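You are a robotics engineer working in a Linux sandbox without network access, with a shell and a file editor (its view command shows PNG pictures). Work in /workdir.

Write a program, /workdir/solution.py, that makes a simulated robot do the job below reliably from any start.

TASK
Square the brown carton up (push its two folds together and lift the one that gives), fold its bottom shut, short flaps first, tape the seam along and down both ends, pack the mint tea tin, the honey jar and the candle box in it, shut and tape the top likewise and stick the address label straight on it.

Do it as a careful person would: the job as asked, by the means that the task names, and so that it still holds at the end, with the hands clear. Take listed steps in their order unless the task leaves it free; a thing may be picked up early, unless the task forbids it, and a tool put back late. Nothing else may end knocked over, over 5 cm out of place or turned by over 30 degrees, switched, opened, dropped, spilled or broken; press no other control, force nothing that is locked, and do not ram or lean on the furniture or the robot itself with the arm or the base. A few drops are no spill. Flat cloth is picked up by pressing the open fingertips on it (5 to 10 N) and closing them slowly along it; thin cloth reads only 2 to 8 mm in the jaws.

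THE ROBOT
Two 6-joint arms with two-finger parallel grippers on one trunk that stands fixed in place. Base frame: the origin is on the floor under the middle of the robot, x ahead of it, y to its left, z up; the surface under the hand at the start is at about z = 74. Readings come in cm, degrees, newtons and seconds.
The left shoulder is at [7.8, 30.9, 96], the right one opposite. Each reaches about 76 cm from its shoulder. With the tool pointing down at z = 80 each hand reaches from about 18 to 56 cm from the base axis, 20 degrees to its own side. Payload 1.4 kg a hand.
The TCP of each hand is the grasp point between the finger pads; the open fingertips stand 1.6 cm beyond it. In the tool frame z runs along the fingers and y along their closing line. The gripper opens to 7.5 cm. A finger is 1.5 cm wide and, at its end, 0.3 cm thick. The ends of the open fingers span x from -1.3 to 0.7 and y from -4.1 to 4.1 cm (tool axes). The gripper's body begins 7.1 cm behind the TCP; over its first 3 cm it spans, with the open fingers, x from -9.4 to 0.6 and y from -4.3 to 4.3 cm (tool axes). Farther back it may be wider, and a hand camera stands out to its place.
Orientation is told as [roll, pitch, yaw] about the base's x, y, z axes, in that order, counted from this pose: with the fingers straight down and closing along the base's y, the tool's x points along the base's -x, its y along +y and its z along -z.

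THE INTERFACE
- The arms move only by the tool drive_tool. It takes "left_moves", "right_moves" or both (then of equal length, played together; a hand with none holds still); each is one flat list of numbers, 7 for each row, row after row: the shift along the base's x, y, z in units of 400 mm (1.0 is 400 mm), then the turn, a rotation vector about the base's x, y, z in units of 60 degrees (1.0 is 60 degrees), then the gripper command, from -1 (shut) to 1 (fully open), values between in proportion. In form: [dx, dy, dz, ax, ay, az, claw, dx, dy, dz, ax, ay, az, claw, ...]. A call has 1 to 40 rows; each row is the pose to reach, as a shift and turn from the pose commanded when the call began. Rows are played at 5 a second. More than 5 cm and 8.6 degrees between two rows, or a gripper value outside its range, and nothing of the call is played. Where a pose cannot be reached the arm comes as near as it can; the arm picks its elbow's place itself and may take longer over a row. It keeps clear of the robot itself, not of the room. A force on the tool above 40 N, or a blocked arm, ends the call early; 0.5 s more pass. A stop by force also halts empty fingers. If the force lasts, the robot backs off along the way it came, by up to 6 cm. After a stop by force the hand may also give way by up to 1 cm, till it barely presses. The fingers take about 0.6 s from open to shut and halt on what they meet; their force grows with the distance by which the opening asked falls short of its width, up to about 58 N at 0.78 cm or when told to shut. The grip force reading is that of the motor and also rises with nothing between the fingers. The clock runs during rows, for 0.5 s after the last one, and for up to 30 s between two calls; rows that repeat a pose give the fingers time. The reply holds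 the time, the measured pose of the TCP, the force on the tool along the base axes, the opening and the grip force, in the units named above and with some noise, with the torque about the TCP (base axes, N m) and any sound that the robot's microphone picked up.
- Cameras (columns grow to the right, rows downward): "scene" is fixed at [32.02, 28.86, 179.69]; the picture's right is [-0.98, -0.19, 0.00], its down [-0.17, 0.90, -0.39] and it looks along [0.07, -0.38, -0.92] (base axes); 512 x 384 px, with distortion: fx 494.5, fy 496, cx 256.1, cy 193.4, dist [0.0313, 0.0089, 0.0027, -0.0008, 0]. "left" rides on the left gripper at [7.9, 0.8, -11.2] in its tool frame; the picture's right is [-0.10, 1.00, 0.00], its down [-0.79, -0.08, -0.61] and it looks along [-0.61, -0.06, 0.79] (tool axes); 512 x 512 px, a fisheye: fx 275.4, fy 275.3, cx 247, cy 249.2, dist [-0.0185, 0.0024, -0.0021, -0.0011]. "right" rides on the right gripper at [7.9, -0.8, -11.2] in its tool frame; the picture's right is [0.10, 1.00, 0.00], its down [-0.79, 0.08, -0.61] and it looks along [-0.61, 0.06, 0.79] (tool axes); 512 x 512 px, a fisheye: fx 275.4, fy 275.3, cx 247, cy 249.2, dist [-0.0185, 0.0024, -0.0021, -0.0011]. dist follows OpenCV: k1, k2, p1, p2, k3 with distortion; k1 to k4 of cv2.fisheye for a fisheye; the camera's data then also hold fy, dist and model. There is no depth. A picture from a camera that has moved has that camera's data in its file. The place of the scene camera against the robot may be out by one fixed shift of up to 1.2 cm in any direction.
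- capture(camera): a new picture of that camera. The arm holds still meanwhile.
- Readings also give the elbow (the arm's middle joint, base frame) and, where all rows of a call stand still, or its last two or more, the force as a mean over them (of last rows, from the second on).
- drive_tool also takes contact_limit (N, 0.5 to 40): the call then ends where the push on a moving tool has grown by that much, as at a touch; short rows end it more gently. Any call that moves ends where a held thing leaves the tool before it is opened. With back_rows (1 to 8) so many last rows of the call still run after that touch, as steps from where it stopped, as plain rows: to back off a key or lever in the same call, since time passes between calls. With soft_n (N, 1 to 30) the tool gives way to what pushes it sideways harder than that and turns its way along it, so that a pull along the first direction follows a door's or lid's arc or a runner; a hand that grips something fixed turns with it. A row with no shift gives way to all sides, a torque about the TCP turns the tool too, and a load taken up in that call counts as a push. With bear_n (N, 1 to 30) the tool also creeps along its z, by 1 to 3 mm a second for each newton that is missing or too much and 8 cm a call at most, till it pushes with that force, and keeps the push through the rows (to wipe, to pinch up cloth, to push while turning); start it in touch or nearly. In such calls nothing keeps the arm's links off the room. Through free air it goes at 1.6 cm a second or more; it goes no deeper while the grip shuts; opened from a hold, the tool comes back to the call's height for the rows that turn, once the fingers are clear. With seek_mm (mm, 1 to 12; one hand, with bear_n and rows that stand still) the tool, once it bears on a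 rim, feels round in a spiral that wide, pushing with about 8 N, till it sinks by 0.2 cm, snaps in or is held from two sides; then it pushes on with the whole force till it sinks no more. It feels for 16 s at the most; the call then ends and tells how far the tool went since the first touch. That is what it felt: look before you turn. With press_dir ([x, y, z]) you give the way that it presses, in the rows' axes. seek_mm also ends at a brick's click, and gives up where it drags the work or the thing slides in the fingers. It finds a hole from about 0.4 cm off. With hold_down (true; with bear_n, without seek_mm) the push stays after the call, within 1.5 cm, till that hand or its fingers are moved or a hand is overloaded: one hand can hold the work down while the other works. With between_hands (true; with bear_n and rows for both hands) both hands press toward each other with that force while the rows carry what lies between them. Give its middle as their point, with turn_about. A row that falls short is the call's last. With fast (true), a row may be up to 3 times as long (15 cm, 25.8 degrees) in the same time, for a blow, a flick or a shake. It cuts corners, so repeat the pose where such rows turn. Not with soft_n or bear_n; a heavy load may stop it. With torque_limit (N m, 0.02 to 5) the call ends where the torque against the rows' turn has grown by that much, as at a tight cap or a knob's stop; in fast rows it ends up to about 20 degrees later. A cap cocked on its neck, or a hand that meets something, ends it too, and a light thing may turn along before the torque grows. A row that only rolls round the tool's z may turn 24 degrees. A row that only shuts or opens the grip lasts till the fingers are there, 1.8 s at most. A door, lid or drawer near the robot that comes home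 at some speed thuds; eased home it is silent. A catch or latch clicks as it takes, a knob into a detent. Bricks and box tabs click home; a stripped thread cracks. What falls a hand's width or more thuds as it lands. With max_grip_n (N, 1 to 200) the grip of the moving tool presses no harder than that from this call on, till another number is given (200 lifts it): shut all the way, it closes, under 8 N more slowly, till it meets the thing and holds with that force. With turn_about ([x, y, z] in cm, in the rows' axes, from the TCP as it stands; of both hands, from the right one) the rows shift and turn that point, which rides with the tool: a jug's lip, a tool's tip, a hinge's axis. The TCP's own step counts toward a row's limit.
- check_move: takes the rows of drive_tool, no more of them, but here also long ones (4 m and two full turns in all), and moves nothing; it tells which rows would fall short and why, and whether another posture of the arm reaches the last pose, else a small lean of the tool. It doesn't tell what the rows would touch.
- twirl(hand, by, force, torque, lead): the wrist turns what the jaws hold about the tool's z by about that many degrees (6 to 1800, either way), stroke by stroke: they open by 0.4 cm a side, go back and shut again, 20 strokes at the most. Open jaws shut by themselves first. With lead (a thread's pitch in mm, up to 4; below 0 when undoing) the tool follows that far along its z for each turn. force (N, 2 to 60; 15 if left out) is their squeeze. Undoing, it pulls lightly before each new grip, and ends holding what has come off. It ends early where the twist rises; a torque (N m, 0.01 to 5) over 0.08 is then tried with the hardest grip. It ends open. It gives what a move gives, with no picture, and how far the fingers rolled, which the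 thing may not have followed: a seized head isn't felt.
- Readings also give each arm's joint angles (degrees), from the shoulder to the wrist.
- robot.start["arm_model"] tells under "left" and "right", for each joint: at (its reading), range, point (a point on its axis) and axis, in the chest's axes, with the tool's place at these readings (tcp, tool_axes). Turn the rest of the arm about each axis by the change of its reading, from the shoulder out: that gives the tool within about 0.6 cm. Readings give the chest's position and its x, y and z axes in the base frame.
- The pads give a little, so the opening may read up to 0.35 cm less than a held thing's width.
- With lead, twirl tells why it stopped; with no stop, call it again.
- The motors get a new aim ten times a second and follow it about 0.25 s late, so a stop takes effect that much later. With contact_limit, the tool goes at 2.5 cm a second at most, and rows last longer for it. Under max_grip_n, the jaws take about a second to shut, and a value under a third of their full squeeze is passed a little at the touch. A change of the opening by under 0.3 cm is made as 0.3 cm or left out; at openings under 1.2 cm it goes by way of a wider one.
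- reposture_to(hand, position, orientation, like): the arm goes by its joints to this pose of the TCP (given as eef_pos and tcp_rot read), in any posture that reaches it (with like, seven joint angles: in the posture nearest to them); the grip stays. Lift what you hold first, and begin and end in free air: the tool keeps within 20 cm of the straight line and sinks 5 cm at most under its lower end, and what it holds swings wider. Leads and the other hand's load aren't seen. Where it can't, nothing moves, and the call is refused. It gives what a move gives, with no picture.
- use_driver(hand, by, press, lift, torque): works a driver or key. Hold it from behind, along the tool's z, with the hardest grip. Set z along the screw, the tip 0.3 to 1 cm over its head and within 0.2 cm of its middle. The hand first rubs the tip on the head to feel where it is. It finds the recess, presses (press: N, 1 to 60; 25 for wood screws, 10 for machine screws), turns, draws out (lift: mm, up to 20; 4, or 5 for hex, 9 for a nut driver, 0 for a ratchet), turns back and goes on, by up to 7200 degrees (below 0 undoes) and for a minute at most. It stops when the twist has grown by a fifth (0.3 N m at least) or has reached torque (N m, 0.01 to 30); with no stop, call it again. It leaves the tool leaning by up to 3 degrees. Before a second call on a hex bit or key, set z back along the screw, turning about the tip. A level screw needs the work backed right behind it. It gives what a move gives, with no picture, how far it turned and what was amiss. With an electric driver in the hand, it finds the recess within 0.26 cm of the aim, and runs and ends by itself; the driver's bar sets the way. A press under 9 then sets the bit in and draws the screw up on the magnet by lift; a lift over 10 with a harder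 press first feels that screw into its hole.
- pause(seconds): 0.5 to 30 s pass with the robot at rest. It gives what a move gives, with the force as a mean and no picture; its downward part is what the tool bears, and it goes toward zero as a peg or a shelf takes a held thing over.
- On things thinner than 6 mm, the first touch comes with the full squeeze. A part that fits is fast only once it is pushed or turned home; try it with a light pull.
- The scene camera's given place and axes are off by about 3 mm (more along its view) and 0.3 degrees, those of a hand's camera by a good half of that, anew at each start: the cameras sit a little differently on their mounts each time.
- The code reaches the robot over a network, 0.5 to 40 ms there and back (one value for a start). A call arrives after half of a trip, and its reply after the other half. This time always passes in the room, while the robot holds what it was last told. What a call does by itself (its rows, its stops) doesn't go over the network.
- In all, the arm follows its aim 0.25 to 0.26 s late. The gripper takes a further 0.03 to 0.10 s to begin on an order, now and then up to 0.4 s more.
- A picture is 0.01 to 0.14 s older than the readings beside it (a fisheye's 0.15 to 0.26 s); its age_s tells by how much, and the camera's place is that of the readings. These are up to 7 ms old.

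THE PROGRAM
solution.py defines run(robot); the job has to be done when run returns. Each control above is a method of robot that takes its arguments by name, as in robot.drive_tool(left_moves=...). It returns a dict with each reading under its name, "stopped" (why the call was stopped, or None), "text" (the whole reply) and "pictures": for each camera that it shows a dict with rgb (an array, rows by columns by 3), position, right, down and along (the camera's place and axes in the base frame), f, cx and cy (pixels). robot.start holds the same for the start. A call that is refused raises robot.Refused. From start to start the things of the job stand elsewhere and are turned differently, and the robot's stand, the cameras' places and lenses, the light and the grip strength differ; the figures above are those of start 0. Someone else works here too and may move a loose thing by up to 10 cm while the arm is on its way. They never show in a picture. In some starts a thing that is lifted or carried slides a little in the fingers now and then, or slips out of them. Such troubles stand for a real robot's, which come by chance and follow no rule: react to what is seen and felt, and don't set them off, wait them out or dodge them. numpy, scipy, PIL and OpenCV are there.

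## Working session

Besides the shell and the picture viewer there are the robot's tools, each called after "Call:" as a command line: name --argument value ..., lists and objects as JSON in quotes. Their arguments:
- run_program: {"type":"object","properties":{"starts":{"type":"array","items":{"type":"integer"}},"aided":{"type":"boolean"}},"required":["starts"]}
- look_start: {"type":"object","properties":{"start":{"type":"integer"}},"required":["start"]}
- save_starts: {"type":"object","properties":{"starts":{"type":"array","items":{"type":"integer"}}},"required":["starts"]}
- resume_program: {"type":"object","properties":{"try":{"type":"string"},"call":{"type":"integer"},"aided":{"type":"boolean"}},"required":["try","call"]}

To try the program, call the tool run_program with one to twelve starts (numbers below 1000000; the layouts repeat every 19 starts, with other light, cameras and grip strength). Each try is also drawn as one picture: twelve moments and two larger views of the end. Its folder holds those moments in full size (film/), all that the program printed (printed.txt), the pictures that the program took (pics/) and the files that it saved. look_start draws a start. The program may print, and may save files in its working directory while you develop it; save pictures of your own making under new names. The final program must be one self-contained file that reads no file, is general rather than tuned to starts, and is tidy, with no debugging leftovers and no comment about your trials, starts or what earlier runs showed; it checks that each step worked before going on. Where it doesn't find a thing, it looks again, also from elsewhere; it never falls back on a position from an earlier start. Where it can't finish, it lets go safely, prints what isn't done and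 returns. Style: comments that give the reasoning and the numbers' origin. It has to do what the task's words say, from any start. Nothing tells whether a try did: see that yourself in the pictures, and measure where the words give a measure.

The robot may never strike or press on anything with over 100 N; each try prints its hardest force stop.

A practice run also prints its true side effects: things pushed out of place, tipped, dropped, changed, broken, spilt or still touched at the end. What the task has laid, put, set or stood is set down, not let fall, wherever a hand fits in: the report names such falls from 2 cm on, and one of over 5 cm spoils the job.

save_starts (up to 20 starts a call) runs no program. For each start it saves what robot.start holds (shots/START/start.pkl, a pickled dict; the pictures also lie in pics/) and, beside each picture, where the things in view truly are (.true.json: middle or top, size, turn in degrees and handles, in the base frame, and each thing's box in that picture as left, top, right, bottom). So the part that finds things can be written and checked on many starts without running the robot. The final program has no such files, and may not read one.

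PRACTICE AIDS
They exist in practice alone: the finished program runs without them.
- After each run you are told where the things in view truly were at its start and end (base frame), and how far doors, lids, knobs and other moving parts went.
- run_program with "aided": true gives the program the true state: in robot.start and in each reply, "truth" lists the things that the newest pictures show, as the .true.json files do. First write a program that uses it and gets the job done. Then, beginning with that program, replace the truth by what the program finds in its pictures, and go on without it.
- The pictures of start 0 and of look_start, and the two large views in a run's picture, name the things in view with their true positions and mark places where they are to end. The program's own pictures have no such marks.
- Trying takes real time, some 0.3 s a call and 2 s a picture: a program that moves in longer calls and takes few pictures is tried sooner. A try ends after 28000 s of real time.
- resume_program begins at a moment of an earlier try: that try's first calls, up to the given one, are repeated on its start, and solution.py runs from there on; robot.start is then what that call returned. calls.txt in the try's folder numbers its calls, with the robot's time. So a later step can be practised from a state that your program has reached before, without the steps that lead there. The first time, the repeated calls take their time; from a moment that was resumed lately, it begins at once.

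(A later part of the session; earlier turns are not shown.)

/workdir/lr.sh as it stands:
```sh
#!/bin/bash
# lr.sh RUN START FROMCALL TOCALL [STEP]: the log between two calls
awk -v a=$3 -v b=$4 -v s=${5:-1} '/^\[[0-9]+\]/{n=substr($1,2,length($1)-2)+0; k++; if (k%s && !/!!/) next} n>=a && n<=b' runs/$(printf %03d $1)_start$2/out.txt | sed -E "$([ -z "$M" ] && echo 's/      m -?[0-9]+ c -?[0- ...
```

```bash
cd /workdir && cat p/i_square.py
```

```text
# ---------------------------------------------------------------- squaring the carton up

def part_way(carton, change, share):
    """The carton when this share of a change to its fields is made."""
    return replace(carton, **{name: getattr(carton, name) * (1 - share) + to * share for name, to in change.items()})


def flat_place(bench):
    """Where the flat carton leaves room for a leaning hand at each fold, and far enough out to be taken by a flap."""
    flat = bench.carton
    outline = rectangle(0, 0, 0, LENGTH + WIDTH, HEIGHT + 2 * FLAP, 4)[:, 0]
    hands = grid([-26.5, -23, 21], [-6, -2, 2, 6], [5])
    wish = (np.clip(flat.x, 39, 43), np.clip(flat.y, -26, -20), np.clip(flat.yaw, -90, -78))
    gun = bench.things.pop(GUN.name)
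    place = bench.best_place(flat, wish, (2, 4, 6), np.vstack([balls(outline, 1.5), balls(hands, 3.5)]))
    bench.note(gun)
    return place


def fold_points(carton, skew):
    """Fingertip points: at the lower left crease, and beside the upper right one when the walls stand at this angle.

    The flat carton gives at 15 to 25 N if the right finger bears on the upper board of its fold. On the lower one it locks.
    """
    R = rz(carton.yaw)
    crease = vec(carton.x, carton.y, TABLE) + R @ X * (LENGTH - WIDTH * cos(carton.skew)) / 2
    height = WIDTH * sin(skew) - np.interp(skew, (FLAT, 30), (0.4, 1.7))
    return crease + R @ vec(-LENGTH - 0.25, 0, 0.1), crease + R @ vec(0.45 + WIDTH * cos(skew), 0, height)


def open_carton(bench):
    """Slides the carton into the open between the fingers, pushes its folds together and lifts the right one."""
    enough = 45 - 3 * bench.failures
    if bench.carton.skew > enough or not bench.carton.lying:
        return
    rig, left, right = bench.rig, bench.left, bench.right
    place, force = flat_place(bench), min(27 + 2 * bench.failures, 31)
    # The stages, at keys 0 to 2: as it lies, at its new place, and open as far as the left finger lets it.
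    start = bench.carton.skew if bench.carton.skew > 10 else FLAT
    skews = (start, start, 102)

    def state(key):
        return part_way(bench.carton, dict(x=place.x, y=place.y, yaw=place.yaw), min(key, 1))

    def rotations(*leans):
        """The fingers' flat side toward the fold, with a lean from leans[key]."""
        def choose(key):
            along, out, flip = grid(range(-30, 31, 5), leans[key], (0, 180)).T
            return rz(state(key).yaw) @ rx(along) @ ry(out) @ rz(90 + flip) @ DOWN
        return choose

    # The left finger leans out of the rising wall's way. The right one stands upright: its wedge then meets the upper board.
    choices = {left: rotations((-4, -10, -16, -22, -28), (-30,), (-39,)), right: rotations((-4, 1), (1,), (6,))}
    paths = {arm: lambda key, i=i: fold_points(state(key), np.interp(key, range(3), skews))[i] for i, arm in ((1, right), (0, left))}
    things = Space(BODY + boxes_of(bench.others('carton')), [TABLE_TOP])
    poses, level = {}, {left: 0, right: 0}

    def pose(arm, key, out=0.0, up=0.0, squeeze=0.0):
        p, R = poses[arm](key)
        inward = rz(state(key).yaw) @ X * arm.side
        # The left finger is kept on the table, or it rides up over the thin fold.
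        return p - inward * out + Z * (up + level[arm]), R, inward * squeeze + (inward * 2 - Z * 4) * (arm is left and up == 0)

    def hover(_):
        poses.update(plan_tips(rig, paths, range(3), lambda arm, key: things, choices, stiff=6))
        return {arm: pose(arm, 0, out=1, up=6)[:2] for arm in paths}

    def go(keys, squeezes, **options):
        rig.follow({arm: [pose(arm, key, squeeze=push) for key, push in np.broadcast(keys, squeezes)] for arm in paths}, **options)

    def swing(*angles):
        """The squeeze that holds the carton open falls as it opens, as in a toggle. Returns how much closer the fingers have come than planned."""
        angles = np.concatenate([np.linspace(a, b, 2 + int(abs(b - a) / 3)) for a, b in zip(angles, angles[1:])])
        keys = np.interp(angles, skews[1:], (1, 2))
        go(keys, np.interp(angles, (10, 14, 22, 30, 45, 60, 72), (force, force - 3, 17, 11, 6, 3.5, 2)) if start == FLAT else 3)
        return slack()

    def slack():
        print('  slack', '%.1f' % ((left.lag - right.lag) @ rz(place.yaw) @ X))  # DEV
        return (left.lag - right.lag) @ rz(place.yaw) @ X

    bench.approach('carton', hover, gap=0)
    rig.follow({arm: [pose(arm, 0, out=1, up=1.5), pose(arm, 0, out=1, up=0.2), pose(arm, 0, out=1)] for arm in paths})
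    if start == FLAT:
        # The fold is only 0.8 cm thick, so the right finger feels for the table. After a failure it stays lower.
        rig.move(right, (*pose(right, 0, out=1, up=-0.5)[:2], -3 * Z), hold=3)
        level[right] = np.clip(right.lag[2], -0.7, 0.7) - 0.3 * (bench.failures % 2)
        print('  level %.1f' % right.lag[2])  # DEV
    for keys in ((0, 0, 0), np.linspace(0, 1, 9)):
        go(keys, 5 if start == FLAT else 2, step=0.6)
        if slack() > 3:
            raise Trouble("a finger slipped off the carton's fold")
    opened = replace(bench.note(place), skew=50).slid(WIDTH / 2 * (cos(50) - cos(start)))
    bench.doubts = [opened]
    if start == FLAT:
        # The right fold is raised a little, so that it is free to give while the squeeze grows.
        go(np.interp((FLAT, FLAT, 5, 7.5, 10), skews[1:], (1, 2)), (8, 11, 14, 14, 14))
        for push in np.linspace(17, force, 5):
            go(np.interp([10], skews[1:], (1, 2)), push, hold=2)
    # Where the carton has only tilted up, flat as it was, the fingers stay too far apart.
    if swing(max(start, 10), max(start, 45)) < -1.2:
        go(np.linspace(1.4, 1, 12), 6)
        rig.follow({arm: [pose(arm, 1, out=2, up=1)] for arm in paths})
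        raise Trouble('the carton does not open')
    swing(45, skews[2])
    rig.robot.pause(seconds=8)
    # The right finger may have slid over the upper fold, so it stays high until it is past it.
    high, last = np.interp((62, 44), skews[1:], (1, 2))
    go(np.linspace(2, high, 9), 0)
    rig.follow({left: [pose(left, last), pose(left, last, out=1.5, up=1.5)], right: [pose(right, high, out=5, up=0.5), pose(right, last, out=1.5)]})
    park(rig, left, bench.space('carton').plus(opened.boxes()))
    # Right before the shoulder its flap is hard to reach, so it is pushed into the room that the left hand has left.
    room = [box_distance(opened.slid(-far).edges()[0], things.things).min() for far in range(25)]
    far = next(far for far in range(25) if opened.slid(-far).y > -21 or room[far] < min(3.5, room[0] - 0.5) or far == 24)
    bench.doubts = [opened.slid(-far)]
    rig.move(right, pose(right, last, out=-far), pose(right, last, out=3 - far))
    if bench.settle_doubt(skew=14).skew < enough:
        raise Trouble('the carton does not stay open')


def pinch(carton, name, x, bend=0, back=0):
    """A pose with a flap between the jaws, or that far back from there, the hand bent against the flap by this angle.

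    x: offset along the hinge, the hand's turn in the flap's plane, a half turn about the fingers, and the grip's depth.
    """
    hinge, out, _ = carton.flap(name, getattr(carton, name))
    _, up, fold = carton.flap(name, getattr(carton, name) + bend)
    along = np.cross(fold, up)
    R = np.stack([along, fold, up], -1) @ ry(x[..., 1]) @ rz(180 * (x[..., 2] > 0)) @ DOWN
    return hinge + along * x[..., :1] + out * (FLAP - x[..., 3:4]) + unit(out + 2 * up) * back, R


def take_flaps(rig, poses):
    """Shuts the jaws of each arm on a flap. poses(back): {arm: pose}."""
    rig.follow({arm: [poses(6)[arm], pose] for arm, pose in poses(0).items()})
    if max(norm(arm.lag) for arm in poses(0)) > 1.8:
        raise Trouble("a finger met the edge of the carton's flap")
    for arm in poses(0):
        arm.grip = 0
    rig.follow({arm: [pose] for arm, pose in poses(0).items()}, hold=6, max_grip_n=30)
    if min(arm.gap for arm in poses(0)) < 0.15:
        raise Trouble("the fingers missed the carton's flap")


class FlapGrips:
    """Each hand holds one of two opposite flaps. Their moves are told as changes to the carton's fields."""

    def __init__(self, bench, names, farthest, last):
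        """Takes the flaps. farthest: the largest change that the hands will have to make. last: where they will let go."""
        self.bench, self.rig, self.last, self.plans = bench, bench.rig, last, {}
        self.names = dict(zip(self.rig.arms, names if names == SHORT else names[::-1]))
        carton = bench.approach('carton', lambda carton: self.plan(carton, replace(carton, **farthest)), gap=4.5, skew=4)
        take_flaps(self.rig, lambda back: self.poses(carton, back))

    def pose(self, arm, carton, x, back):
        """x[4]: how far the hand leans outward at least, which keeps the two apart while the carton is still narrow."""
        name = self.names[arm]
        return pinch(carton, name, x, np.minimum(-x[..., 4] - getattr(carton, name), 0), back)

    def poses(self, carton, back=0):
        return {arm: self.pose(arm, carton, x, back) for arm, x in self.plans.items()}

    def plan(self, carton, farthest):
        self.plans.clear()
        for arm in self.rig.arms * 2:
            other, reach = self.rig.other(arm), 7 if self.names[arm] in LONG else 4

            def cost(x):
                total = norm(x[:, [0, 1, 4]] / (3, 20, 8)) ** 2 + 3 * (3.5 - x[:, 3])
                for now, back in ((carton, 0), (carton, 6), (farthest, 0), (replace(carton, **self.last), 6)):
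                    loose = [now.boxes()[4 + (SHORT + LONG).index(name)] for name in SHORT + LONG if name not in self.names.values()]
                    space = self.bench.space('carton').plus(work=loose)
                    if other in self.plans:
                        space = space.beside(other, other.solve(*self.pose(other, now, self.plans[other], back))[0], 4.5)
                    total = posture_cost(arm, *self.pose(arm, now, x, back), 4.5, space, total, 1.5, 200)
                return total

            self.plans[arm], least = search(cost, (-reach, -55, -1, 2.2, 0), (reach, 55, 1, 3.5, 20), 800, 3)
            cost(self.plans[arm][None]); print('  hand pair', arm.name, self.plans[arm], '%.0f' % least)  # DEV
        return self.poses(carton, 6)

    def go(self, change, **options):
        """The flaps swing round their hinges, so the way is taken in steps of a few degrees."""
        carton = self.bench.carton
        count = 1 + int(max(abs(to - getattr(carton, name)) for name, to in change.items()) / 6)
        way = [self.poses(part_way(carton, change, share)) for share in np.arange(1, count + 1) / count]
        self.rig.follow({arm: [poses[arm] for poses in way] for arm in self.plans}, **options)
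        self.bench.note(replace(carton, **change))

    def let_go(self):
        """Waits until the creases have set, and eases the flaps back to where they will stay."""
        self.rig.robot.pause(seconds=7)
        for arm in self.rig.arms:
            arm.trim = np.zeros(6)
        self.go(self.last)
        for arm in self.rig.arms:
            arm.grip = 3.5
        self.go(self.last, hold=3)
        self.rig.follow({arm: [pose] for arm, pose in self.poses(self.bench.carton, 6).items()}, step=1.5)


def shear(bench, held):
    """Each hand takes a long flap of the standing carton, and they move past each other till the walls meet at this angle.

    The flaps are bent outward meanwhile, which clears the way for the short ones.
    """
    grips = FlapGrips(bench, LONG, dict(skew=held, near=-55, far=-55), dict(skew=90, near=-20, far=-20))
    grips.go(dict(near=-20, far=-20))
    grips.go(dict(skew=held), hold=6, steer=bench.rig.arms)
    grips.go(dict(near=-55, far=-55), hold=3)
    grips.go(dict(near=-5, far=-5))
    grips.let_go()
    return bench.look(bench.carton, *bench.rig.arms, aim=True, skew=14)


def stands_at(carton, place):
    return not carton.lying and norm((carton.x - place.x, carton.y - place.y)) < 2.5 and abs(carton.yaw - place.yaw) < 5


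def slide(bench, place):
    """Takes the carton by both long flaps and slides it over the table to this place."""
    if not stands_at(bench.carton, place):
        there = dict(x=place.x, y=place.y, yaw=place.yaw, near=-20, far=-20)
        grips = FlapGrips(bench, LONG, there, there)
        grips.go(there, hold=6, steer=bench.rig.arms)
        grips.let_go()
        if not stands_at(bench.look(bench.carton, *bench.rig.arms, aim=True), place):
            raise Trouble('the carton has not come to its place')


def set_square(bench):
    """Card springs back by a third, so the creases have to be held at about 140 degrees to stay square."""
    held = 142
    for _ in range(4):
        if abs(bench.carton.skew - 90) < 4:
            return
        before = bench.carton.skew
        skew = shear(bench, held if before < 90 else 65).skew
        held = min(held + (90 - skew) / 0.62, 155)
    raise Trouble('the carton does not stay square')


# ---------------------------------------------------------------- turning it over

def best_hand(arms, cost, low, high, what):
    """The arm and the parameters with the least cost(arm, rows of parameters)."""
    plans = {arm: search(lambda x: cost(arm, x), low, high, 700, 4) for arm in arms}
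    arm = min(plans, key=lambda arm: plans[arm][1])
    cost(arm, plans[arm][0][None]); print('  hand', what, arm.name, plans[arm][0], *['%.0f' % plan[1] for plan in plans.values()])  # DEV
    if plans[arm][1] > 150:
        raise Trouble(f'no hand can {what}')
    return arm, plans[arm][0]


def carry(bench, place, arms):
    """Takes the carton by its far long flap, the upper one as it lies, and stands it at this place with that end up.

    The hand keeps its hold; returns a function that lets go.
    """
    rig, plan = bench.rig, []

    def state(carton, x, share):
        """x[4] and x[5]: the flap's bend as the carton lies and as it stands, which spares the wrist its extremes."""
        bent = replace(carton, far=-x[..., 4]) if carton.lying else carton
        return part_way(bent, dict(x=place.x, y=place.y, yaw=place.yaw, lying=0, far=x[..., 5] if carton.lying else carton.far), share)

    def pose(carton, x, share, back=0):
        if share:
            return pinch(state(carton, x, share), 'far', x, 0, back)
        return pinch(carton, 'far', x, state(carton, x, 0).far - carton.far, back)

    def hover(carton):
        def cost(arm, x):
            space = bench.space('carton').beside(rig.other(arm))
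            # Held beside its centre of mass, the carton would turn in the jaws.
            total = norm((x[:, [0, 1, 4, 5]] - (WIDTH / 2 * cos(carton.skew), 0, 0, 0)) / (2, 25, 14, 6)) ** 2 + 2 * (3.5 - x[:, 3])
            for share, up, back in (0, 0, 0), (0, 0, 6), (1, 0, 0), (1, 0, 6), (0.25, 4, 0), (0.5, 4, 0), (0.75, 4, 0), (1, 4, 0):
                p, R = pose(carton, x, share, back)
                work = () if up else state(carton, x[0], share).boxes()[:7]
                total = posture_cost(arm, p + up * carton.lying * Z, R, 4, space.plus(work=work), total, 1.5)
            return total

        plan[:] = arm, x = best_hand(arms, cost, (-6, -50, -1, 2.4, 5, 0), (7, 50, 1, 3.5, 48, 15), 'take the carton by its flap')
        return {arm: pose(carton, x, 0, 6)}

    def let_go():
        rig.jaws(arm, 3)
        rig.move(arm, pose(carton, x, 1, 6), step=1.5)

    for arm in rig.arms:
        park(rig, arm, bench.space())
    carton = bench.approach('carton', hover, gap=6)
    arm, x = plan
    take_flaps(rig, lambda back: {arm: pose(carton, x, 0, back)})
    bench.doubts = [carton] if carton.lying else []
    bench.note(replace(state(carton, x, 1), far=0 if carton.lying else carton.far))
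    way = [pose(carton, x, share) for share in np.linspace(0.01, 1, 10)]
    rig.move(arm, *[(p + Z * min(4, 2 + i) * carton.lying, R) for i, (p, R) in enumerate(way)], step=1.5)
    rig.settle(arm)
    rig.move(arm, way[-1], step=0.6, hold=2)
    return let_go


def stand_up(bench, place):
    if not stands_at(bench.carton, place):
        carry(bench, place, bench.rig.arms)()
        if bench.look(bench.carton, *bench.rig.arms, aim=True, skew=8).lying:
            raise Trouble('the carton does not stand')


def tip_over(bench):
    """Tips the carton off its open flaps and onto its far wall, by pressing on its taped bottom near that edge.

    At about 30 degrees the flaps slip back on the table, so it lies down almost in place.
    """
    rig, plan = bench.rig, []
    if bench.carton.under:
        return

    def press(carton, x, angle):
        """x: offset along the edge, the hand's lean along the edge and across it, and a half turn.

        The fingers' flat side faces the way it falls, and guides it down.
        """
        lever = rx(-angle) @ vec(0, -1.3, HEIGHT + FLAP + 0.1)
        point = carton.at(0, WIDTH / 2 + 0.2, -HEIGHT / 2 - FLAP) + (lever + x[..., :1] * X) @ carton.R.T
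        R = carton.R @ rx(x[..., 2] * angle / 35) @ ry(x[..., 1]) @ rz(180 * (x[..., 3] > 0)) @ DOWN
        return *tip_at(point, R), carton.R @ unit(lever) * (angle / 12 - 5)

    def hover(carton):
        def cost(arm, x):
            space = bench.space('carton').beside(rig.other(arm))
            total = norm(x[:, :3] / (2, 30, 5)) ** 2
            for angle, up in ((0, 0), (0, 3), (18, 0), (35, 0), (35, 5)):
                pose = raised(press(carton, x, angle), up)
                total = posture_cost(arm, *pose, 0, space.plus(work=() if angle else carton.boxes()), total, 1.5, keep=100)
            return total

        plan[:] = arm, x = best_hand(rig.arms, cost, (-5, -45, -10, -1), (5, 45, 25, 1), 'tip the carton over')
        return {arm: raised(press(carton, x, 0), 3)}

    for arm in rig.arms:
        park(rig, arm, bench.space())
    carton = bench.approach('carton', hover, gap=0)
    arm, x = plan
    rig.move(arm, raised(press(carton, x, 0), 2))
    rig.settle(arm)
    # Once it lies, the open end counts as the upper one.
    bench.doubts = [Carton(*carton.at(0, 8, 0)[:2], carton.yaw, under=90, lying=1)]
    rig.move(arm, press(carton, x, 0)[:2], *[press(carton, x, angle) for angle in range(36)], hold=10)
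    rig.move(arm, raised(press(carton, x, 35), 5), step=0.6)
    if not bench.settle_doubt(skew=6).lying:
        raise Trouble('the carton does not tip over')
```

```bash
cd /workdir && cat p/k_tape.py p/h_gun.py
```

```text
# ---------------------------------------------------------------- taping

TOP, END, ROLLER_RADIUS = HEIGHT / 2 + BOARD, LENGTH / 2 + BOARD / 2, 1.2


@dataclass
class Face:
    """A face of the shut carton as the roller runs over it, in the carton's frame."""
    way: np.ndarray
    inward: np.ndarray
    height: float          # from the carton's middle
    edge: float            # where it ends, along the way
    leans: tuple           # places along the way, and the gun's lean there: 90 is upright, 0 with the handle level to the left

    def spot(self, along, off=0.0):
        """The roller's middle and the gun's lean."""
        return self.way * along - self.inward * (self.height + ROLLER_RADIUS + off), np.interp(along, *self.leans)


# The roll touches a face once the handle trails by 41 degrees; the wrist does not have the range for much less than that.
RIGHT_END = Face(Z, -X, END, TOP, ((0.5, 5), (124, 118)))
SEAM = Face(-X, -Z, TOP, END, ((-11, -7, -2, 4, 9.5), (118, 100, 95, 70, 38)))
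LEFT_END = Face(-Z, X, END, math.inf, ((0,), (36,)))
HANDOVER, TAPE_END, CUT_LEAN = -2, 1.5, 55
READY, SIGHTING = (vec(15.5, 0, 10.5), 102), (vec(15.5, 0, 7.5), 110)
FIRST_HALF = [RIGHT_END.spot(-2.8, 2.6), RIGHT_END.spot(TOP), SEAM.spot(HANDOVER + 1)]
SECOND_HALF = [SEAM.spot(HANDOVER), SEAM.spot(4), SEAM.spot(END), LEFT_END.spot(-TOP, 1), LEFT_END.spot(TAPE_END), (LEFT_END.spot(TAPE_END, 1)[0], CUT_LEAN)]


def gun_pose(carton, point, lean):
    R, (g, G) = carton.R @ ry(lean) @ rx(90), WORK_GRIPS[carton.under]
    return carton.at(*point) + R @ (g - ROLLER), R @ G


def work_place(bench, carton, wish, give, room):
    """A place where the carton can be folded and taped: the stroke takes nearly all the range of the right wrist."""
    arm, space = bench.right, Space(BODY + boxes_of(bench.others('carton', GUN.name)))
    held, arm.held = arm.held, in_hand(GUN_BALLS, *WORK_GRIPS[carton.under])

    def awkward(places):
        cartons = replace(carton, x=places[:, 0], y=places[:, 1], yaw=places[:, 2])
        total = norm((places - wish) / give) ** 2
        for spot in [READY, *FIRST_HALF[:2], *SECOND_HALF[2:]]:
            total = posture_cost(arm, *gun_pose(cartons, *spot), HANDLE_WIDTH, space, total, room=2.5, keep=150)
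        return total - norm((places - wish) / give) ** 2

    place = bench.best_place(carton, wish, give, np.vstack([balls(rectangle(0, 0, 0, LENGTH, WIDTH, 4)[:, 0], 3), room]), awkward)
    arm.held = held
    return place


class Stroke:
    """The tape gun on its way over the carton.

    At the roller the arm yields a centimetre to each newton, and the tape drags with 2 to 6 N. So the gun goes in short
    steps, each of which makes up for the lag and the drift of the last, and it feels where the edges are.
    """

    def __init__(self, bench, carton):
        self.rig, self.arm, self.carton = bench.rig, bench.right, carton
        self.face, self.lean, self.aside, self.drag = RIGHT_END, READY[1], 0.0, 2.0
        self.bench = bench  # DEV

    @property
    def roller(self):
        (p, R), (_, g, G) = self.arm.pose, self.arm.cargo
        return (p + R @ ((ROLLER - g) @ G) - self.carton.at()) @ self.carton.R

    def go(self, point, lean, press=0.0, pull=0.0, **options):
        p, R = gun_pose(self.carton, point + self.aside * Y, lean)
        force = self.carton.R @ (self.face.inward * press + self.face.way * pull)
        self.rig.move(self.arm, (p, R, np.r_[force, np.cross(self.carton.at(*point) - p, force)]), **options)
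        self.lean, self.aside = lean, np.clip(self.aside - 0.6 * self.roller[1], -2.5, 2.5)
        show_roller(self, point, press, pull)  # DEV

    def land(self):
        """Drawn backward, the gun cuts the tape, so it has to be moving up when it first touches."""
        self.go(*RIGHT_END.spot(-2.8, 2.6), hold=2)
        self.go(*RIGHT_END.spot(-2, 0.5))
        self.go(*RIGHT_END.spot(-1), 3)

    def roll(self, until):
        """Rolls to this place on the face, or till the roller sinks over its edge. Returns how deep the face was felt to lie."""
        face = self.face
        aim, level = self.roller @ face.way, self.roller @ face.inward
        while self.roller @ face.way < until - 0.7:
            ending = self.roller @ face.way > face.edge - 2.8
            aim += 0.7 if ending else 1.5
            self.go(*face.spot(aim), 4 if ending else 5.5, self.drag)
            lag, depth = aim - self.roller @ face.way, self.roller @ face.inward
            if ending and depth > level + 0.9:
                break
            if lag > 4 or depth > 2 - face.height:
                raise Trouble('the tape gun does not roll along the carton')
            self.drag, level = np.clip(self.drag + 0.7 * lag, -2, 8), level if ending else depth
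        return level + ROLLER_RADIUS

    def roll_onto(self, face):
        """Rolls over the edge onto the next face. The roller leaps off there, and is brought back so that no part stays bare."""
        along = self.roll(self.face.edge + 4) + 1.3
        self.face, self.drag = face, max(self.drag, 1)
        pull = self.drag if self.roller @ face.way < along else 0
        for _ in range(4):
            self.go(*face.spot(along, 0.3), 0, pull)
            lag = along - self.roller @ face.way
            if abs(lag) < 0.6:
                break
            pull = np.clip(pull + 0.9 * lag, -2, 8)
        for press in (3, 5.5):
            self.go(*face.spot(along), press, pull)

    def cut(self):
        """Leant far back over the tape, the gun cuts it about 2 cm behind the roller."""
        for lean in (44, CUT_LEAN):
            self.go(self.face.spot(self.roller @ self.face.way)[0], lean, 4)

    def leave(self):
        u, _, w = self.roller - 3 * self.face.inward
        self.go(vec(u, 0, w + 1), self.lean)
        self.go(vec(u - self.face.inward[0], 0, 10.5), np.clip(self.lean, 60, 115))
        self.go(*READY, step=2)


def steadying_pose(bench, spots, gap, above, low, high, wish):
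    """A pose in which the left hand can press on the shut carton while the gun passes these spots.

    low, high and wish: its u and v, the way that it leans, how far, and its turn about the fingers.
    """
    left, right, carton = bench.left, bench.right, replace(bench.carton, near=90, far=90)
    space = bench.space('carton').plus(work=carton.boxes())
    for spot in spots:
        space = space.beside(right, right.solve(*gun_pose(carton, *spot))[0], HANDLE_WIDTH)

    def pose(x):
        return tip_at(carton.at(0, 0, TOP) + x[..., :2] @ carton.R.T[:2], carton.R @ rz(x[..., 2]) @ ry(-x[..., 3]) @ rz(x[..., 4]) @ DOWN)

    def cost(arm, x):
        total = 4 * norm((x - wish) / np.subtract(high, low)) ** 2 + strain(arm.solve(*raised(pose(x), above))[1])
        return posture_cost(arm, *pose(x), gap, space, total, keep=700)

    return pose(best_hand([left], cost, low, high, 'hold the carton for the tape gun')[1])


def sight_gun(bench):
    """The carton where the right arm has to take it to be, so that the roller runs on the seam."""
    carton = bench.carton
    camera = bench.rig.capture('left')
    stroke, true = Stroke(bench, carton), true_roller(bench)  # DEV
    if camera: camera.sight = carton, stroke.roller, true, bench.right.pose  # DEV
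    error = true[1] - stroke.roller[1] if true is not None else 0  # DEV
    print('  SIGHT', fmt(stroke.roller), true, error)  # DEV
    x, y, _ = carton.at(0, -error, 0)
    return replace(carton, x=x, y=y)


def tape_seam(bench):
    """Tapes up the right end, along the seam and down the left end, while the left hand holds flaps and carton."""
    rig, left, right = bench.rig, bench.left, bench.right

    def press(pose, gap, above):
        travel(rig, left, raised(pose, above), bench.space(), gap)
        rig.settle(left)
        rig.move(left, *[(*raised(pose, up), -16 * Z * (1 - up / 7)) for up in np.linspace(4, 0, 9)], hold=2)
        if left.lag[2] > 1.5:
            raise Trouble('the long flaps do not go down')

    def lift():
        left.trim = np.zeros(6)
        rig.shift(left, 3 * Z)

    park(rig, left, bench.space())
    take_gun(bench, WORK_GRIPS[bench.carton.under])
    travel(rig, right, gun_pose(bench.carton, *READY), bench.space())
    bench.view(left, bench.carton.at(4, 0, 6), bench.space(), Z - 1.3 * bench.carton.R[:, 0], 34)
    bench.look(bench.carton, left)
    # First the open hand presses on both long flaps, leant so that its camera looks along the seam between the fingers.
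    on_flaps = steadying_pose(bench, FIRST_HALF[1:], 7, 6.5, (-7, -0.1, -10, 32, -1), (-5, 0.1, 10, 46, 1), (-6, 0, 0, 36, 0))
    beside_seam = steadying_pose(bench, SECOND_HALF, 0, 4, (-9, 5.2, -120, 10, -180), (4, 6, 30, 75, 180), (-5, 5.5, -45, 30, 0))
    press(on_flaps, 7, 6.5)
    travel(rig, right, gun_pose(bench.note(replace(bench.carton, near=90, far=90)), *SIGHTING), bench.space(), hold=3)
    stroke = Stroke(bench, sight_gun(bench))
    try:
        stroke.land()
        stroke.roll_onto(SEAM)
        stroke.roll(HANDOVER)
        # The tape now holds the flaps. It would drag the carton along while the left hand makes way, so the gun stops pulling.
        stroke.go(*SEAM.spot(stroke.roller @ SEAM.way), 5.5)
        lift()
        press(beside_seam, 0, 4)
        stroke.roll_onto(LEFT_END)
        stroke.roll(TAPE_END)
        stroke.cut()
    finally:
        # The carton is held until the gun is far off, so that tape that has not been cut tears instead of lifting it.
        stroke.leave()
        set_down(bench, right)
    lift()
    park(rig, left, bench.space())
    check_tape(bench)


def check_tape(bench):
    """Looks at the carton from both ends. The tape is of a deeper orange than the card beside it."""
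    carton, top = bench.carton, HEIGHT / 2 + BOARD
    cameras = [bench.view(arm, carton.at(-8 * arm.side, 0, 3), bench.space(), Z - 1.2 * arm.side * carton.R[:, 0], 30) for arm in bench.rig.arms]
    views = [View(camera, bench.rig) for camera in cameras + [bench.rig.capture('scene')]]
    carton = bench.note(locate(views, carton, 4, 12, bench.others('carton'))[0])
    end = LENGTH / 2 + BOARD / 2
    parts = {'right end': grid([end], np.arange(4, -4, -0.5)), 'seam': grid(np.arange(-10, 11), [top]), 'left end': grid([-end], np.arange(4, -4, -0.5))}
    for name, spots in parts.items():
        points = np.array([[carton.at(u, v, w) for v in (-5, -1, 1, 5)] for u, w in spots])
        seen = np.array([view.sees(points.reshape(-1, 3), carton.boxes()).reshape(-1, 4).min(1) for view in views])
        deeper = np.array([view.read(view.tint, view.camera.project(points))[..., 2] @ (-0.5, 0.5, 0.5, -0.5) for view in views])
        print('  TAPE', name, ' '.join('%d' % v for v in 100 * (deeper * seen).sum(0) / (seen.sum(0) + 0.01)), seen.mean(1))  # DEV
# ---------------------------------------------------------------- carrying things

def in_hand(filling, g, G):
    """A thing's balls in the frame of a tool that has this pose in the thing's."""
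    return np.c_[(filling[:, :3] - g) @ G, filling[:, 3]]


def pick_up(bench, arm, name, grip, gaps, squeeze, filling, load):
    """Lifts a thing. grip(thing): the tool's pose in its frame. gaps: of the open jaws and with the thing between them.

    filling: balls that fill it. load: its weight and its centre of mass. Both are in its frame.
    """
    rig, plan = bench.rig, []

    def hover(thing):
        plan[:] = g, G = grip(thing)
        return {arm: (thing.at(*g) + 7.5 * Z, thing.R @ G)}

    thing = bench.approach(name, hover, gap=gaps[0])
    g, G = plan
    rig.move(arm, (thing.at(*g) + 3 * Z, thing.R @ G), step=1.5)
    rig.settle(arm)
    rig.shift(arm, -3 * Z, step=0.8, hold=1)
    rig.jaws(arm, 0, max_grip_n=squeeze)
    if abs(arm.gap - gaps[1]) > 0.4:
        raise Trouble(f'the fingers missed the {name}')
    arm.cargo = bench.things.pop(name), g, G
    arm.held, arm.load = in_hand(filling, g, G), (load[0], (load[1] - g) @ G)
    rig.shift(arm, 6 * Z, step=1.5)


def set_down(bench, arm, place=None):
    """Sets what the hand carries on the table: at this place, or where it came from."""
    rig, (thing, g, G) = bench.rig, arm.cargo
    place = place or thing
    travel(rig, arm, (place.at(*g) + 4 * Z, place.R @ G), bench.space())
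    rig.settle(arm)
    rig.shift(arm, -4 * Z, step=0.8, hold=1)
    arm.let_go()
    bench.note(place)
    rig.jaws(arm, max(6, arm.gap + 1.5))
    rig.shift(arm, 8 * Z, step=2, hold=2)
    return bench.look(place, arm)


def withdraw(bench):
    """Ends whatever the hands were at: they put back what they carry, let go of the carton and go to their sides."""
    rig = bench.rig
    for arm in rig.arms:
        arm.trim = np.zeros(6)
        if arm.cargo and arm.gap < 1:
            # It has slipped out, and will be looked for under the hand.
            (thing, g, G), (p, R) = arm.cargo, arm.pose
            x, y, _ = p - R @ G.T @ g
            bench.note(replace(thing, x=x, y=y, yaw=thing.yaw + rotvec(R @ G.T @ thing.R.T)[2]))
            arm.let_go()
        elif not arm.cargo and arm.grip == 0 and arm.gap > 0.15:
            rig.jaws(arm, max(3.5, arm.gap + 1.5))
    for arm in rig.arms * 2:
        with suppress(Stopped):       # if one arm is in the other's way, that one gets free at its second turn
            back_off(rig, arm, bench.space(), 4)
    for arm in sorted(rig.arms, key=lambda arm: bool(arm.cargo)):
        if arm.cargo:
            set_down(bench, arm)
        park(rig, arm, bench.space().plus(boxes_of(bench.doubts)))


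# ---------------------------------------------------------------- the tape gun

# In the gun's frame: where its handle is gripped, its roller, and its centre of mass (from the torque that it causes).
HANDLE, ROLLER, GUN_MASS, GUN_WEIGHT = vec(-5.5, -1.7, 2.5), vec(14, -4.9, 2.9), vec(3, 0.3, 2.6), 4.2
HANDLE_WIDTH = 2.17
GUN_BALLS = np.vstack([balls(ring(3.65, 1.05, 2.9, 2.8, 8)[:, 0], 2.7), balls(grid([-14, -11, -8], [-1.65], [2.9]), 1.6),
                       balls(grid([10], [-2], [1.6, 4.2]), 1.5), balls(grid([14], [-4.9], [1.4, 4.4]), 1.2)])
# Only with the hand's camera toward the roller does the wrist have the range for a whole seam. As the gun lies at first,
# the wrist cannot turn that far, so it is first laid aside at another angle with the plain grip.
# The work grips go by the angle of the flaps underneath: once they are shut, the carton is lower and the hand has to lean more.
# It then grips nearer to the handle's end, which its body would meet.
PLAIN_GRIP = HANDLE, ry(-18) @ DOWN
WORK_GRIPS = {0: (HANDLE, ry(-20) @ rz(180) @ DOWN), 90: (HANDLE + (-2, 0, 0.6), ry(-32) @ rz(180) @ DOWN)}


def take_gun(bench, grip):
    pick_up(bench, bench.right, GUN.name, lambda _: grip, (6, HANDLE_WIDTH), 200, GUN_BALLS, (GUN_WEIGHT, GUN_MASS))


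def lay_gun_aside(bench, flat):
    """Lays the gun out of the way of the flat carton's next place, and so that it can be taken up for work."""
    arm, gun = bench.right, bench.things[GUN.name]
    room = np.vstack([GUN_BALLS + (0, 0, 0, 2), GUN_BALLS * (1, 1, 0, 0)])

    def awkward(places):
        guns = replace(gun, x=places[:, 0], y=places[:, 1], yaw=places[:, 2])
        margins = [arm.solve(guns.at(*g) + up * Z, guns.R @ G)[1] for g, G in (PLAIN_GRIP, *WORK_GRIPS.values()) for up in (0, 8)]
        near = box_distance(guns.placed(GUN_BALLS[:, :3]), flat.boxes()[:4]) - GUN_BALLS[:, 3]
        return 3 * strain(np.min(margins, 0)) + 2 * np.maximum(8 - near.min(1), 0) ** 2

    place = bench.best_place(gun, (gun.x, min(gun.y, -58), gun.yaw + 15), (5, 5, 20), room, awkward)
    take_gun(bench, PLAIN_GRIP)
    set_down(bench, arm, place)
```

```bash
cd /workdir && ./lr.sh 102 2 480 583 1 | cut -c1-200 | head -80
```

```text
[480] l 43.4 -15.2 97.5 e -2.1 -0.9 0.3 | r 38.9 -24.9 91.7 e 0.4 0.2 -0.4 | fb=90 rb=96 Bb=3 lb=96 ft=-2 Bt=10 th=88 33.3 -25.9 86.4 y-54 t90
[482] l 42.8 -15.6 97.5 e -0.9 -0.3 0.2 | r 38.9 -24.9 91.7 e 0.5 0.3 -0.4 | fb=90 rb=96 Bb=2 lb=96 ft=-2 Bt=11 th=88 33.4 -25.9 86.4 y-54 t90
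[484] l 42.2 -16.1 97.4 e -0.1 0.1 0.2 | r 38.9 -24.9 91.7 e 0.6 0.4 -0.5 | fb=90 rb=96 lb=96 ft=-2 Bt=12 th=88 33.5 -25.8 86.4 y-54 t91
[486] l 41.6 -16.5 97.2 e 0.6 0.4 0.4 | r 38.9 -24.9 91.7 e 0.7 0.4 -0.4 | fb=90 rb=96 lb=96 ft=-2 Bt=12 th=88 33.6 -25.8 86.4 y-54 t91
[488] l 41.0 -16.9 96.9 e 0.4 0.2 0.6 | r 38.9 -24.9 91.7 e 0.6 0.4 -0.5 | fb=90 Bb=6 rb=96 lb=96 ft=-2 Bt=12 th=88 33.6 -25.8 86.4 y-54 t91
[490] l 40.5 -17.3 96.6 e 0.3 0.0 0.8 | r 38.9 -24.9 91.7 e 0.6 0.4 -0.5 | fb=90 rb=96 Bb=13 lb=96 ft=-2 Bt=12 th=88 33.6 -25.8 86.4 y-54 t91
[492] l 40.0 -17.6 96.2 e 0.1 -0.1 1.0 | r 38.9 -24.9 91.7 e 0.7 0.4 -0.4 | fb=90 rb=96 Bb=19 lb=96 ft=-2 Bt=12 th=88 33.6 -25.8 86.4 y-54 t91
[494] l 39.5 -17.9 95.7 e 0.0 -0.1 1.2 | r 38.9 -24.9 91.7 e 0.7 0.4 -0.5 | fb=90 rb=96 Bb=24 lb=96 ft=-2 Bt=12 th=88 33.6 -25.8 86.4 y-54 t91
[496] l 39.1 -18.2 95.1 e -0.6 -0.5 0.9 | r 38.9 -24.9 91.7 e 0.6 0.4 -0.5 | fb=90 rb=96 lb=96 Bb=37 ft=-2 Bt=12 th=88 33.6 -25.8 86.4 y-54 t91
[498] l 38.8 -18.4 94.5 e -1.1 -0.3 -3.1 | r 38.9 -24.9 91.7 e 1.4 0.5 -0.5 | fb=91 lb=96 rb=96 Bb=75 ft=-2 th=91 34.7 -24.8 86.4 y-59 t91
  !! RETRY the left hand is held up ['fold_bottom', 'fold_shut', 'push_flaps', 'follow']
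[500] l 37.3 -16.2 94.5 e -0.1 -0.4 0.5 | fb=91 lb=96 rb=96 Bb=38 th=91 34.5 -24.9 86.4 y-59 t91
[502] r 39.8 -24.8 95.2 e 0.2 0.1 0.1 | fb=61 lb=96 rb=96 Bb=37 th=90 35.2 -24.7 86.4 y-58 t90
[504] l 34.9 -15.8 98.2 e 0.1 -0.1 0.2 | fb=53 lb=96 rb=96 Bb=37 th=90 35.1 -24.6 86.4 y-58 t90
[506] l 27.8 45.8 103.8 e -0.1 0.2 -0.1 | fb=53 rb=96 Bb=37 lb=96 Bt=6 th=90 35.1 -24.6 86.4 y-58 t90
[508] r 27.9 -44.7 103.3 e -0.2 0.0 0.0 | fb=53 rb=96 Bb=37 lb=96 th=90 35.1 -24.6 86.4 y-58 t90
[510] l 40.6 -7.0 103.1 e -0.1 -0.1 -0.2 | lb=96 Bb=37 fb=53 rb=96 Bt=6 th=90 35.1 -24.6 86.4 y-58 t90
[513] r 31.5 -24.8 104.7 e -0.2 -0.1 -0.0 | fb=53 lb=96 Bb=37 rb=96 Bt=6 th=90 35.1 -24.6 86.4 y-58 t90
  LOOK carton 41.2 -20.3 -59.5 skew 91 moved 2.8 1.6 -4.6 score 0.30 err -0.1 0.2 0.0 -1.5
  FLAPS left 92 (0.44) right 93 (0.12) near 57 (0.36) far 34 (0.45) | true fb=53 lb=96 Bb=37 rb=96 Bt=6 th=90 35.1 -24.6 86.4 y-58 t90
  tips right cost 0 [[0.05, 0.17, -0.98], [0.05, 0.17, -0.98]]
[517] r 39.3 -25.5 98.8 e -0.1 -0.1 -0.1 | fb=53 rb=96 Bb=37 lb=96 Bt=6 th=90 35.1 -24.6 86.4 y-58 t90
[519] r 39.3 -25.5 98.8 e 0.1 -0.1 -0.0 | fb=53 rb=96 Bb=37 lb=96 Bt=6 th=90 35.1 -24.6 86.4 y-58 t90
[521] r 39.4 -25.1 96.3 e -0.0 0.1 -0.0 | fb=53 rb=96 Bb=37 lb=96 Bt=6 th=90 35.1 -24.6 86.4 y-58 t90
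[523] r 39.9 -24.8 95.9 e 0.2 -0.1 0.1 | fb=53 rb=96 Bb=37 lb=96 Bt=6 th=90 35.1 -24.6 86.4 y-58 t90
[525] r 40.4 -24.5 95.3 e -0.1 0.1 -0.1 | fb=53 rb=96 Bb=37 lb=96 Bt=6 th=90 35.1 -24.6 86.4 y-58 t90
[527] r 40.8 -24.3 94.7 e -0.0 0.0 -0.1 | fb=57 rb=96 Bb=37 lb=96 Bt=6 th=90 35.2 -24.6 86.4 y-57 t90
[529] r 41.1 -24.1 94.0 e 0.1 0.1 -0.3 | fb=66 rb=96 Bb=37 lb=96 Bt=6 th=90 35.2 -24.6 86.4 y-57 t90
[531] r 41.4 -23.9 93.2 e -0.0 -0.0 -0.1 | fb=72 rb=96 Bb=37 lb=96 Bt=6 th=90 35.2 -24.7 86.4 y-57 t90
[533] r 41.6 -23.8 92.5 e -0.1 -0.1 -0.1 | fb=79 rb=96 Bb=37 lb=96 Bt=6 th=90 35.2 -24.7 86.4 y-57 t90
[535] r 41.7 -23.8 91.7 e -0.1 -0.0 0.0 | fb=86 rb=96 Bb=37 lb=96 Bt=6 th=90 35.2 -24.7 86.4 y-57 t90
[537] r 41.7 -23.8 91.7 e -0.2 -0.2 -0.5 | fb=91 rb=96 Bb=37 lb=96 Bt=5 th=90 35.1 -24.7 86.4 y-57 t90
  tips left cost 1 [[0.35, -0.54, -0.77], [0.16, -0.62, -0.77]]
[539] l 44.1 -13.1 99.3 e -0.3 0.1 0.1 | fb=91 rb=96 Bb=37 lb=96 Bt=5 th=90 35.1 -24.7 86.4 y-57 t90
[541] l 44.1 -13.1 99.3 e -0.0 0.2 0.1 | fb=91 rb=96 Bb=37 lb=96 Bt=5 th=90 35.1 -24.7 86.4 y-57 t90
[543] l 44.1 -13.1 99.3 e -0.0 0.2 0.1 | fb=91 rb=96 Bb=37 lb=96 Bt=5 th=90 35.1 -24.7 86.4 y-57 t90
[545] l 44.1 -13.1 99.3 e -0.0 0.2 0.1 | fb=91 rb=96 Bb=37 lb=96 Bt=5 th=90 35.1 -24.7 86.4 y-57 t90
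[547] l 45.0 -14.4 97.4 e 0.4 0.1 -0.7 | r 41.7 -23.8 91.7 e -0.2 -0.2 -0.5 | fb=91 rb=96 Bb=37 lb=96 Bt=5 th=90 35.1 -24.7 86.4 y-57 t90
[549] l 44.4 -14.8 97.1 e 0.1 -0.4 0.2 | r 41.7 -23.8 91.7 e -0.2 -0.2 -0.5 | fb=91 rb=96 Bb=37 lb=96 Bt=5 th=90 35.1 -24.7 86.4 y-57 t90
[551] l 43.8 -15.2 96.8 e -0.1 -0.1 0.1 | r 41.7 -23.8 91.7 e -0.2 -0.2 -0.5 | fb=91 rb=96 Bb=37 lb=96 Bt=5 th=90 35.1 -24.7 86.4 y-57 t90
[553] l 43.2 -15.5 96.4 e -0.0 -0.0 0.3 | r 41.7 -23.8 91.7 e -0.2 -0.2 -0.6 | fb=91 rb=96 Bb=40 lb=96 Bt=5 th=90 35.1 -24.7 86.4 y-57 t90
[555] l 42.7 -15.8 96.0 e -0.5 -0.1 -0.4 | r 41.7 -23.8 91.7 e -0.1 -0.1 -0.5 | fb=91 rb=96 Bb=52 lb=96 Bt=5 th=90 35.1 -24.7 86.4 y-57 t90
[557] l 42.2 -16.1 95.4 e -0.5 -0.1 -0.7 | r 41.7 -23.8 91.7 e -0.1 -0.1 -0.5 | fb=91 rb=96 Bb=61 lb=96 Bt=5 th=90 35.1 -24.7 86.4 y-57 t90
[559] l 41.8 -16.3 94.8 e -0.3 -0.0 -0.8 | r 41.7 -23.8 91.7 e -0.0 -0.1 -0.5 | fb=91 Bb=67 rb=96 lb=96 Bt=5 th=90 35.2 -24.7 86.4 y-57 t90
[561] l 41.4 -16.5 94.2 e -0.1 0.1 -0.6 | r 41.7 -23.8 91.7 e -0.0 -0.1 -0.5 | fb=91 Bb=71 rb=96 lb=96 Bt=6 th=90 35.2 -24.7 86.4 y-57 t90
[563] l 41.1 -16.7 93.5 e 0.1 0.2 -0.3 | r 41.7 -23.8 91.7 e -0.1 -0.1 -0.6 | fb=91 lb=96 Bb=74 rb=96 th=90 35.2 -24.7 86.4 y-57 t90
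[565] l 40.9 -16.8 92.7 e 0.2 0.2 0.0 | r 41.7 -23.8 91.7 e -0.1 -0.1 -0.6 | fb=91 lb=96 Bb=78 rb=96 th=90 35.2 -24.7 86.4 y-57 t90
[567] l 40.8 -16.9 92.0 e 0.3 0.2 0.5 | r 41.7 -23.8 91.7 e -0.1 -0.1 -0.6 | fb=91 lb=96 Bb=80 rb=96 th=90 35.2 -24.7 86.4 y-57 t90
[569] l 40.8 -16.9 91.7 e 0.2 0.2 0.3 | r 41.7 -23.8 91.7 e -0.1 -0.1 -0.6 | fb=91 lb=96 Bb=84 rb=96 th=90 35.2 -24.7 86.4 y-57 t90
[572] r 39.4 -25.1 96.3 e 0.3 -0.1 0.0 | l 43.3 -15.5 96.5 e -0.2 -0.2 -0.1 | fb=54 Bb=50 lb=96 rb=96 Bt=5 th=88 35.2 -24.8 86.4 y-56 t90
[574] r 38.5 -26.0 99.0 e 0.2 0.0 0.1 | Bb=50 fb=54 lb=96 rb=96 Bt=5 th=88 35.2 -24.8 86.4 y-56 t90
[576] l 44.0 -14.0 98.7 e 0.1 -0.0 -0.0 | fb=54 Bb=50 lb=96 rb=96 Bt=5 th=88 35.2 -24.8 86.4 y-56 t90
[578] l 43.4 -6.0 103.5 e 0.1 -0.1 0.2 | fb=54 rb=96 Bb=50 lb=96 Bt=5 th=88 35.2 -24.8 86.4 y-56 t90
[581] r 35.4 -32.0 101.4 e 0.1 -0.0 -0.0 | fb=54 Bb=50 rb=96 lb=96 th=88 35.2 -24.8 86.4 y-56 t90
  LOOK carton 41.6 -20.7 -56.2 skew 88 moved 0.3 -0.3 3.3 score 0.45 err 0.2 0.1 0.0 -0.2
  FLAPS near 54 (0.46) far 50 (0.58) | true fb=54 Bb=50 rb=96 lb=96 th=88 35.2 -24.8 86.4 y-56 t90
MARK bottom call 583 cpu 43 clock None
```

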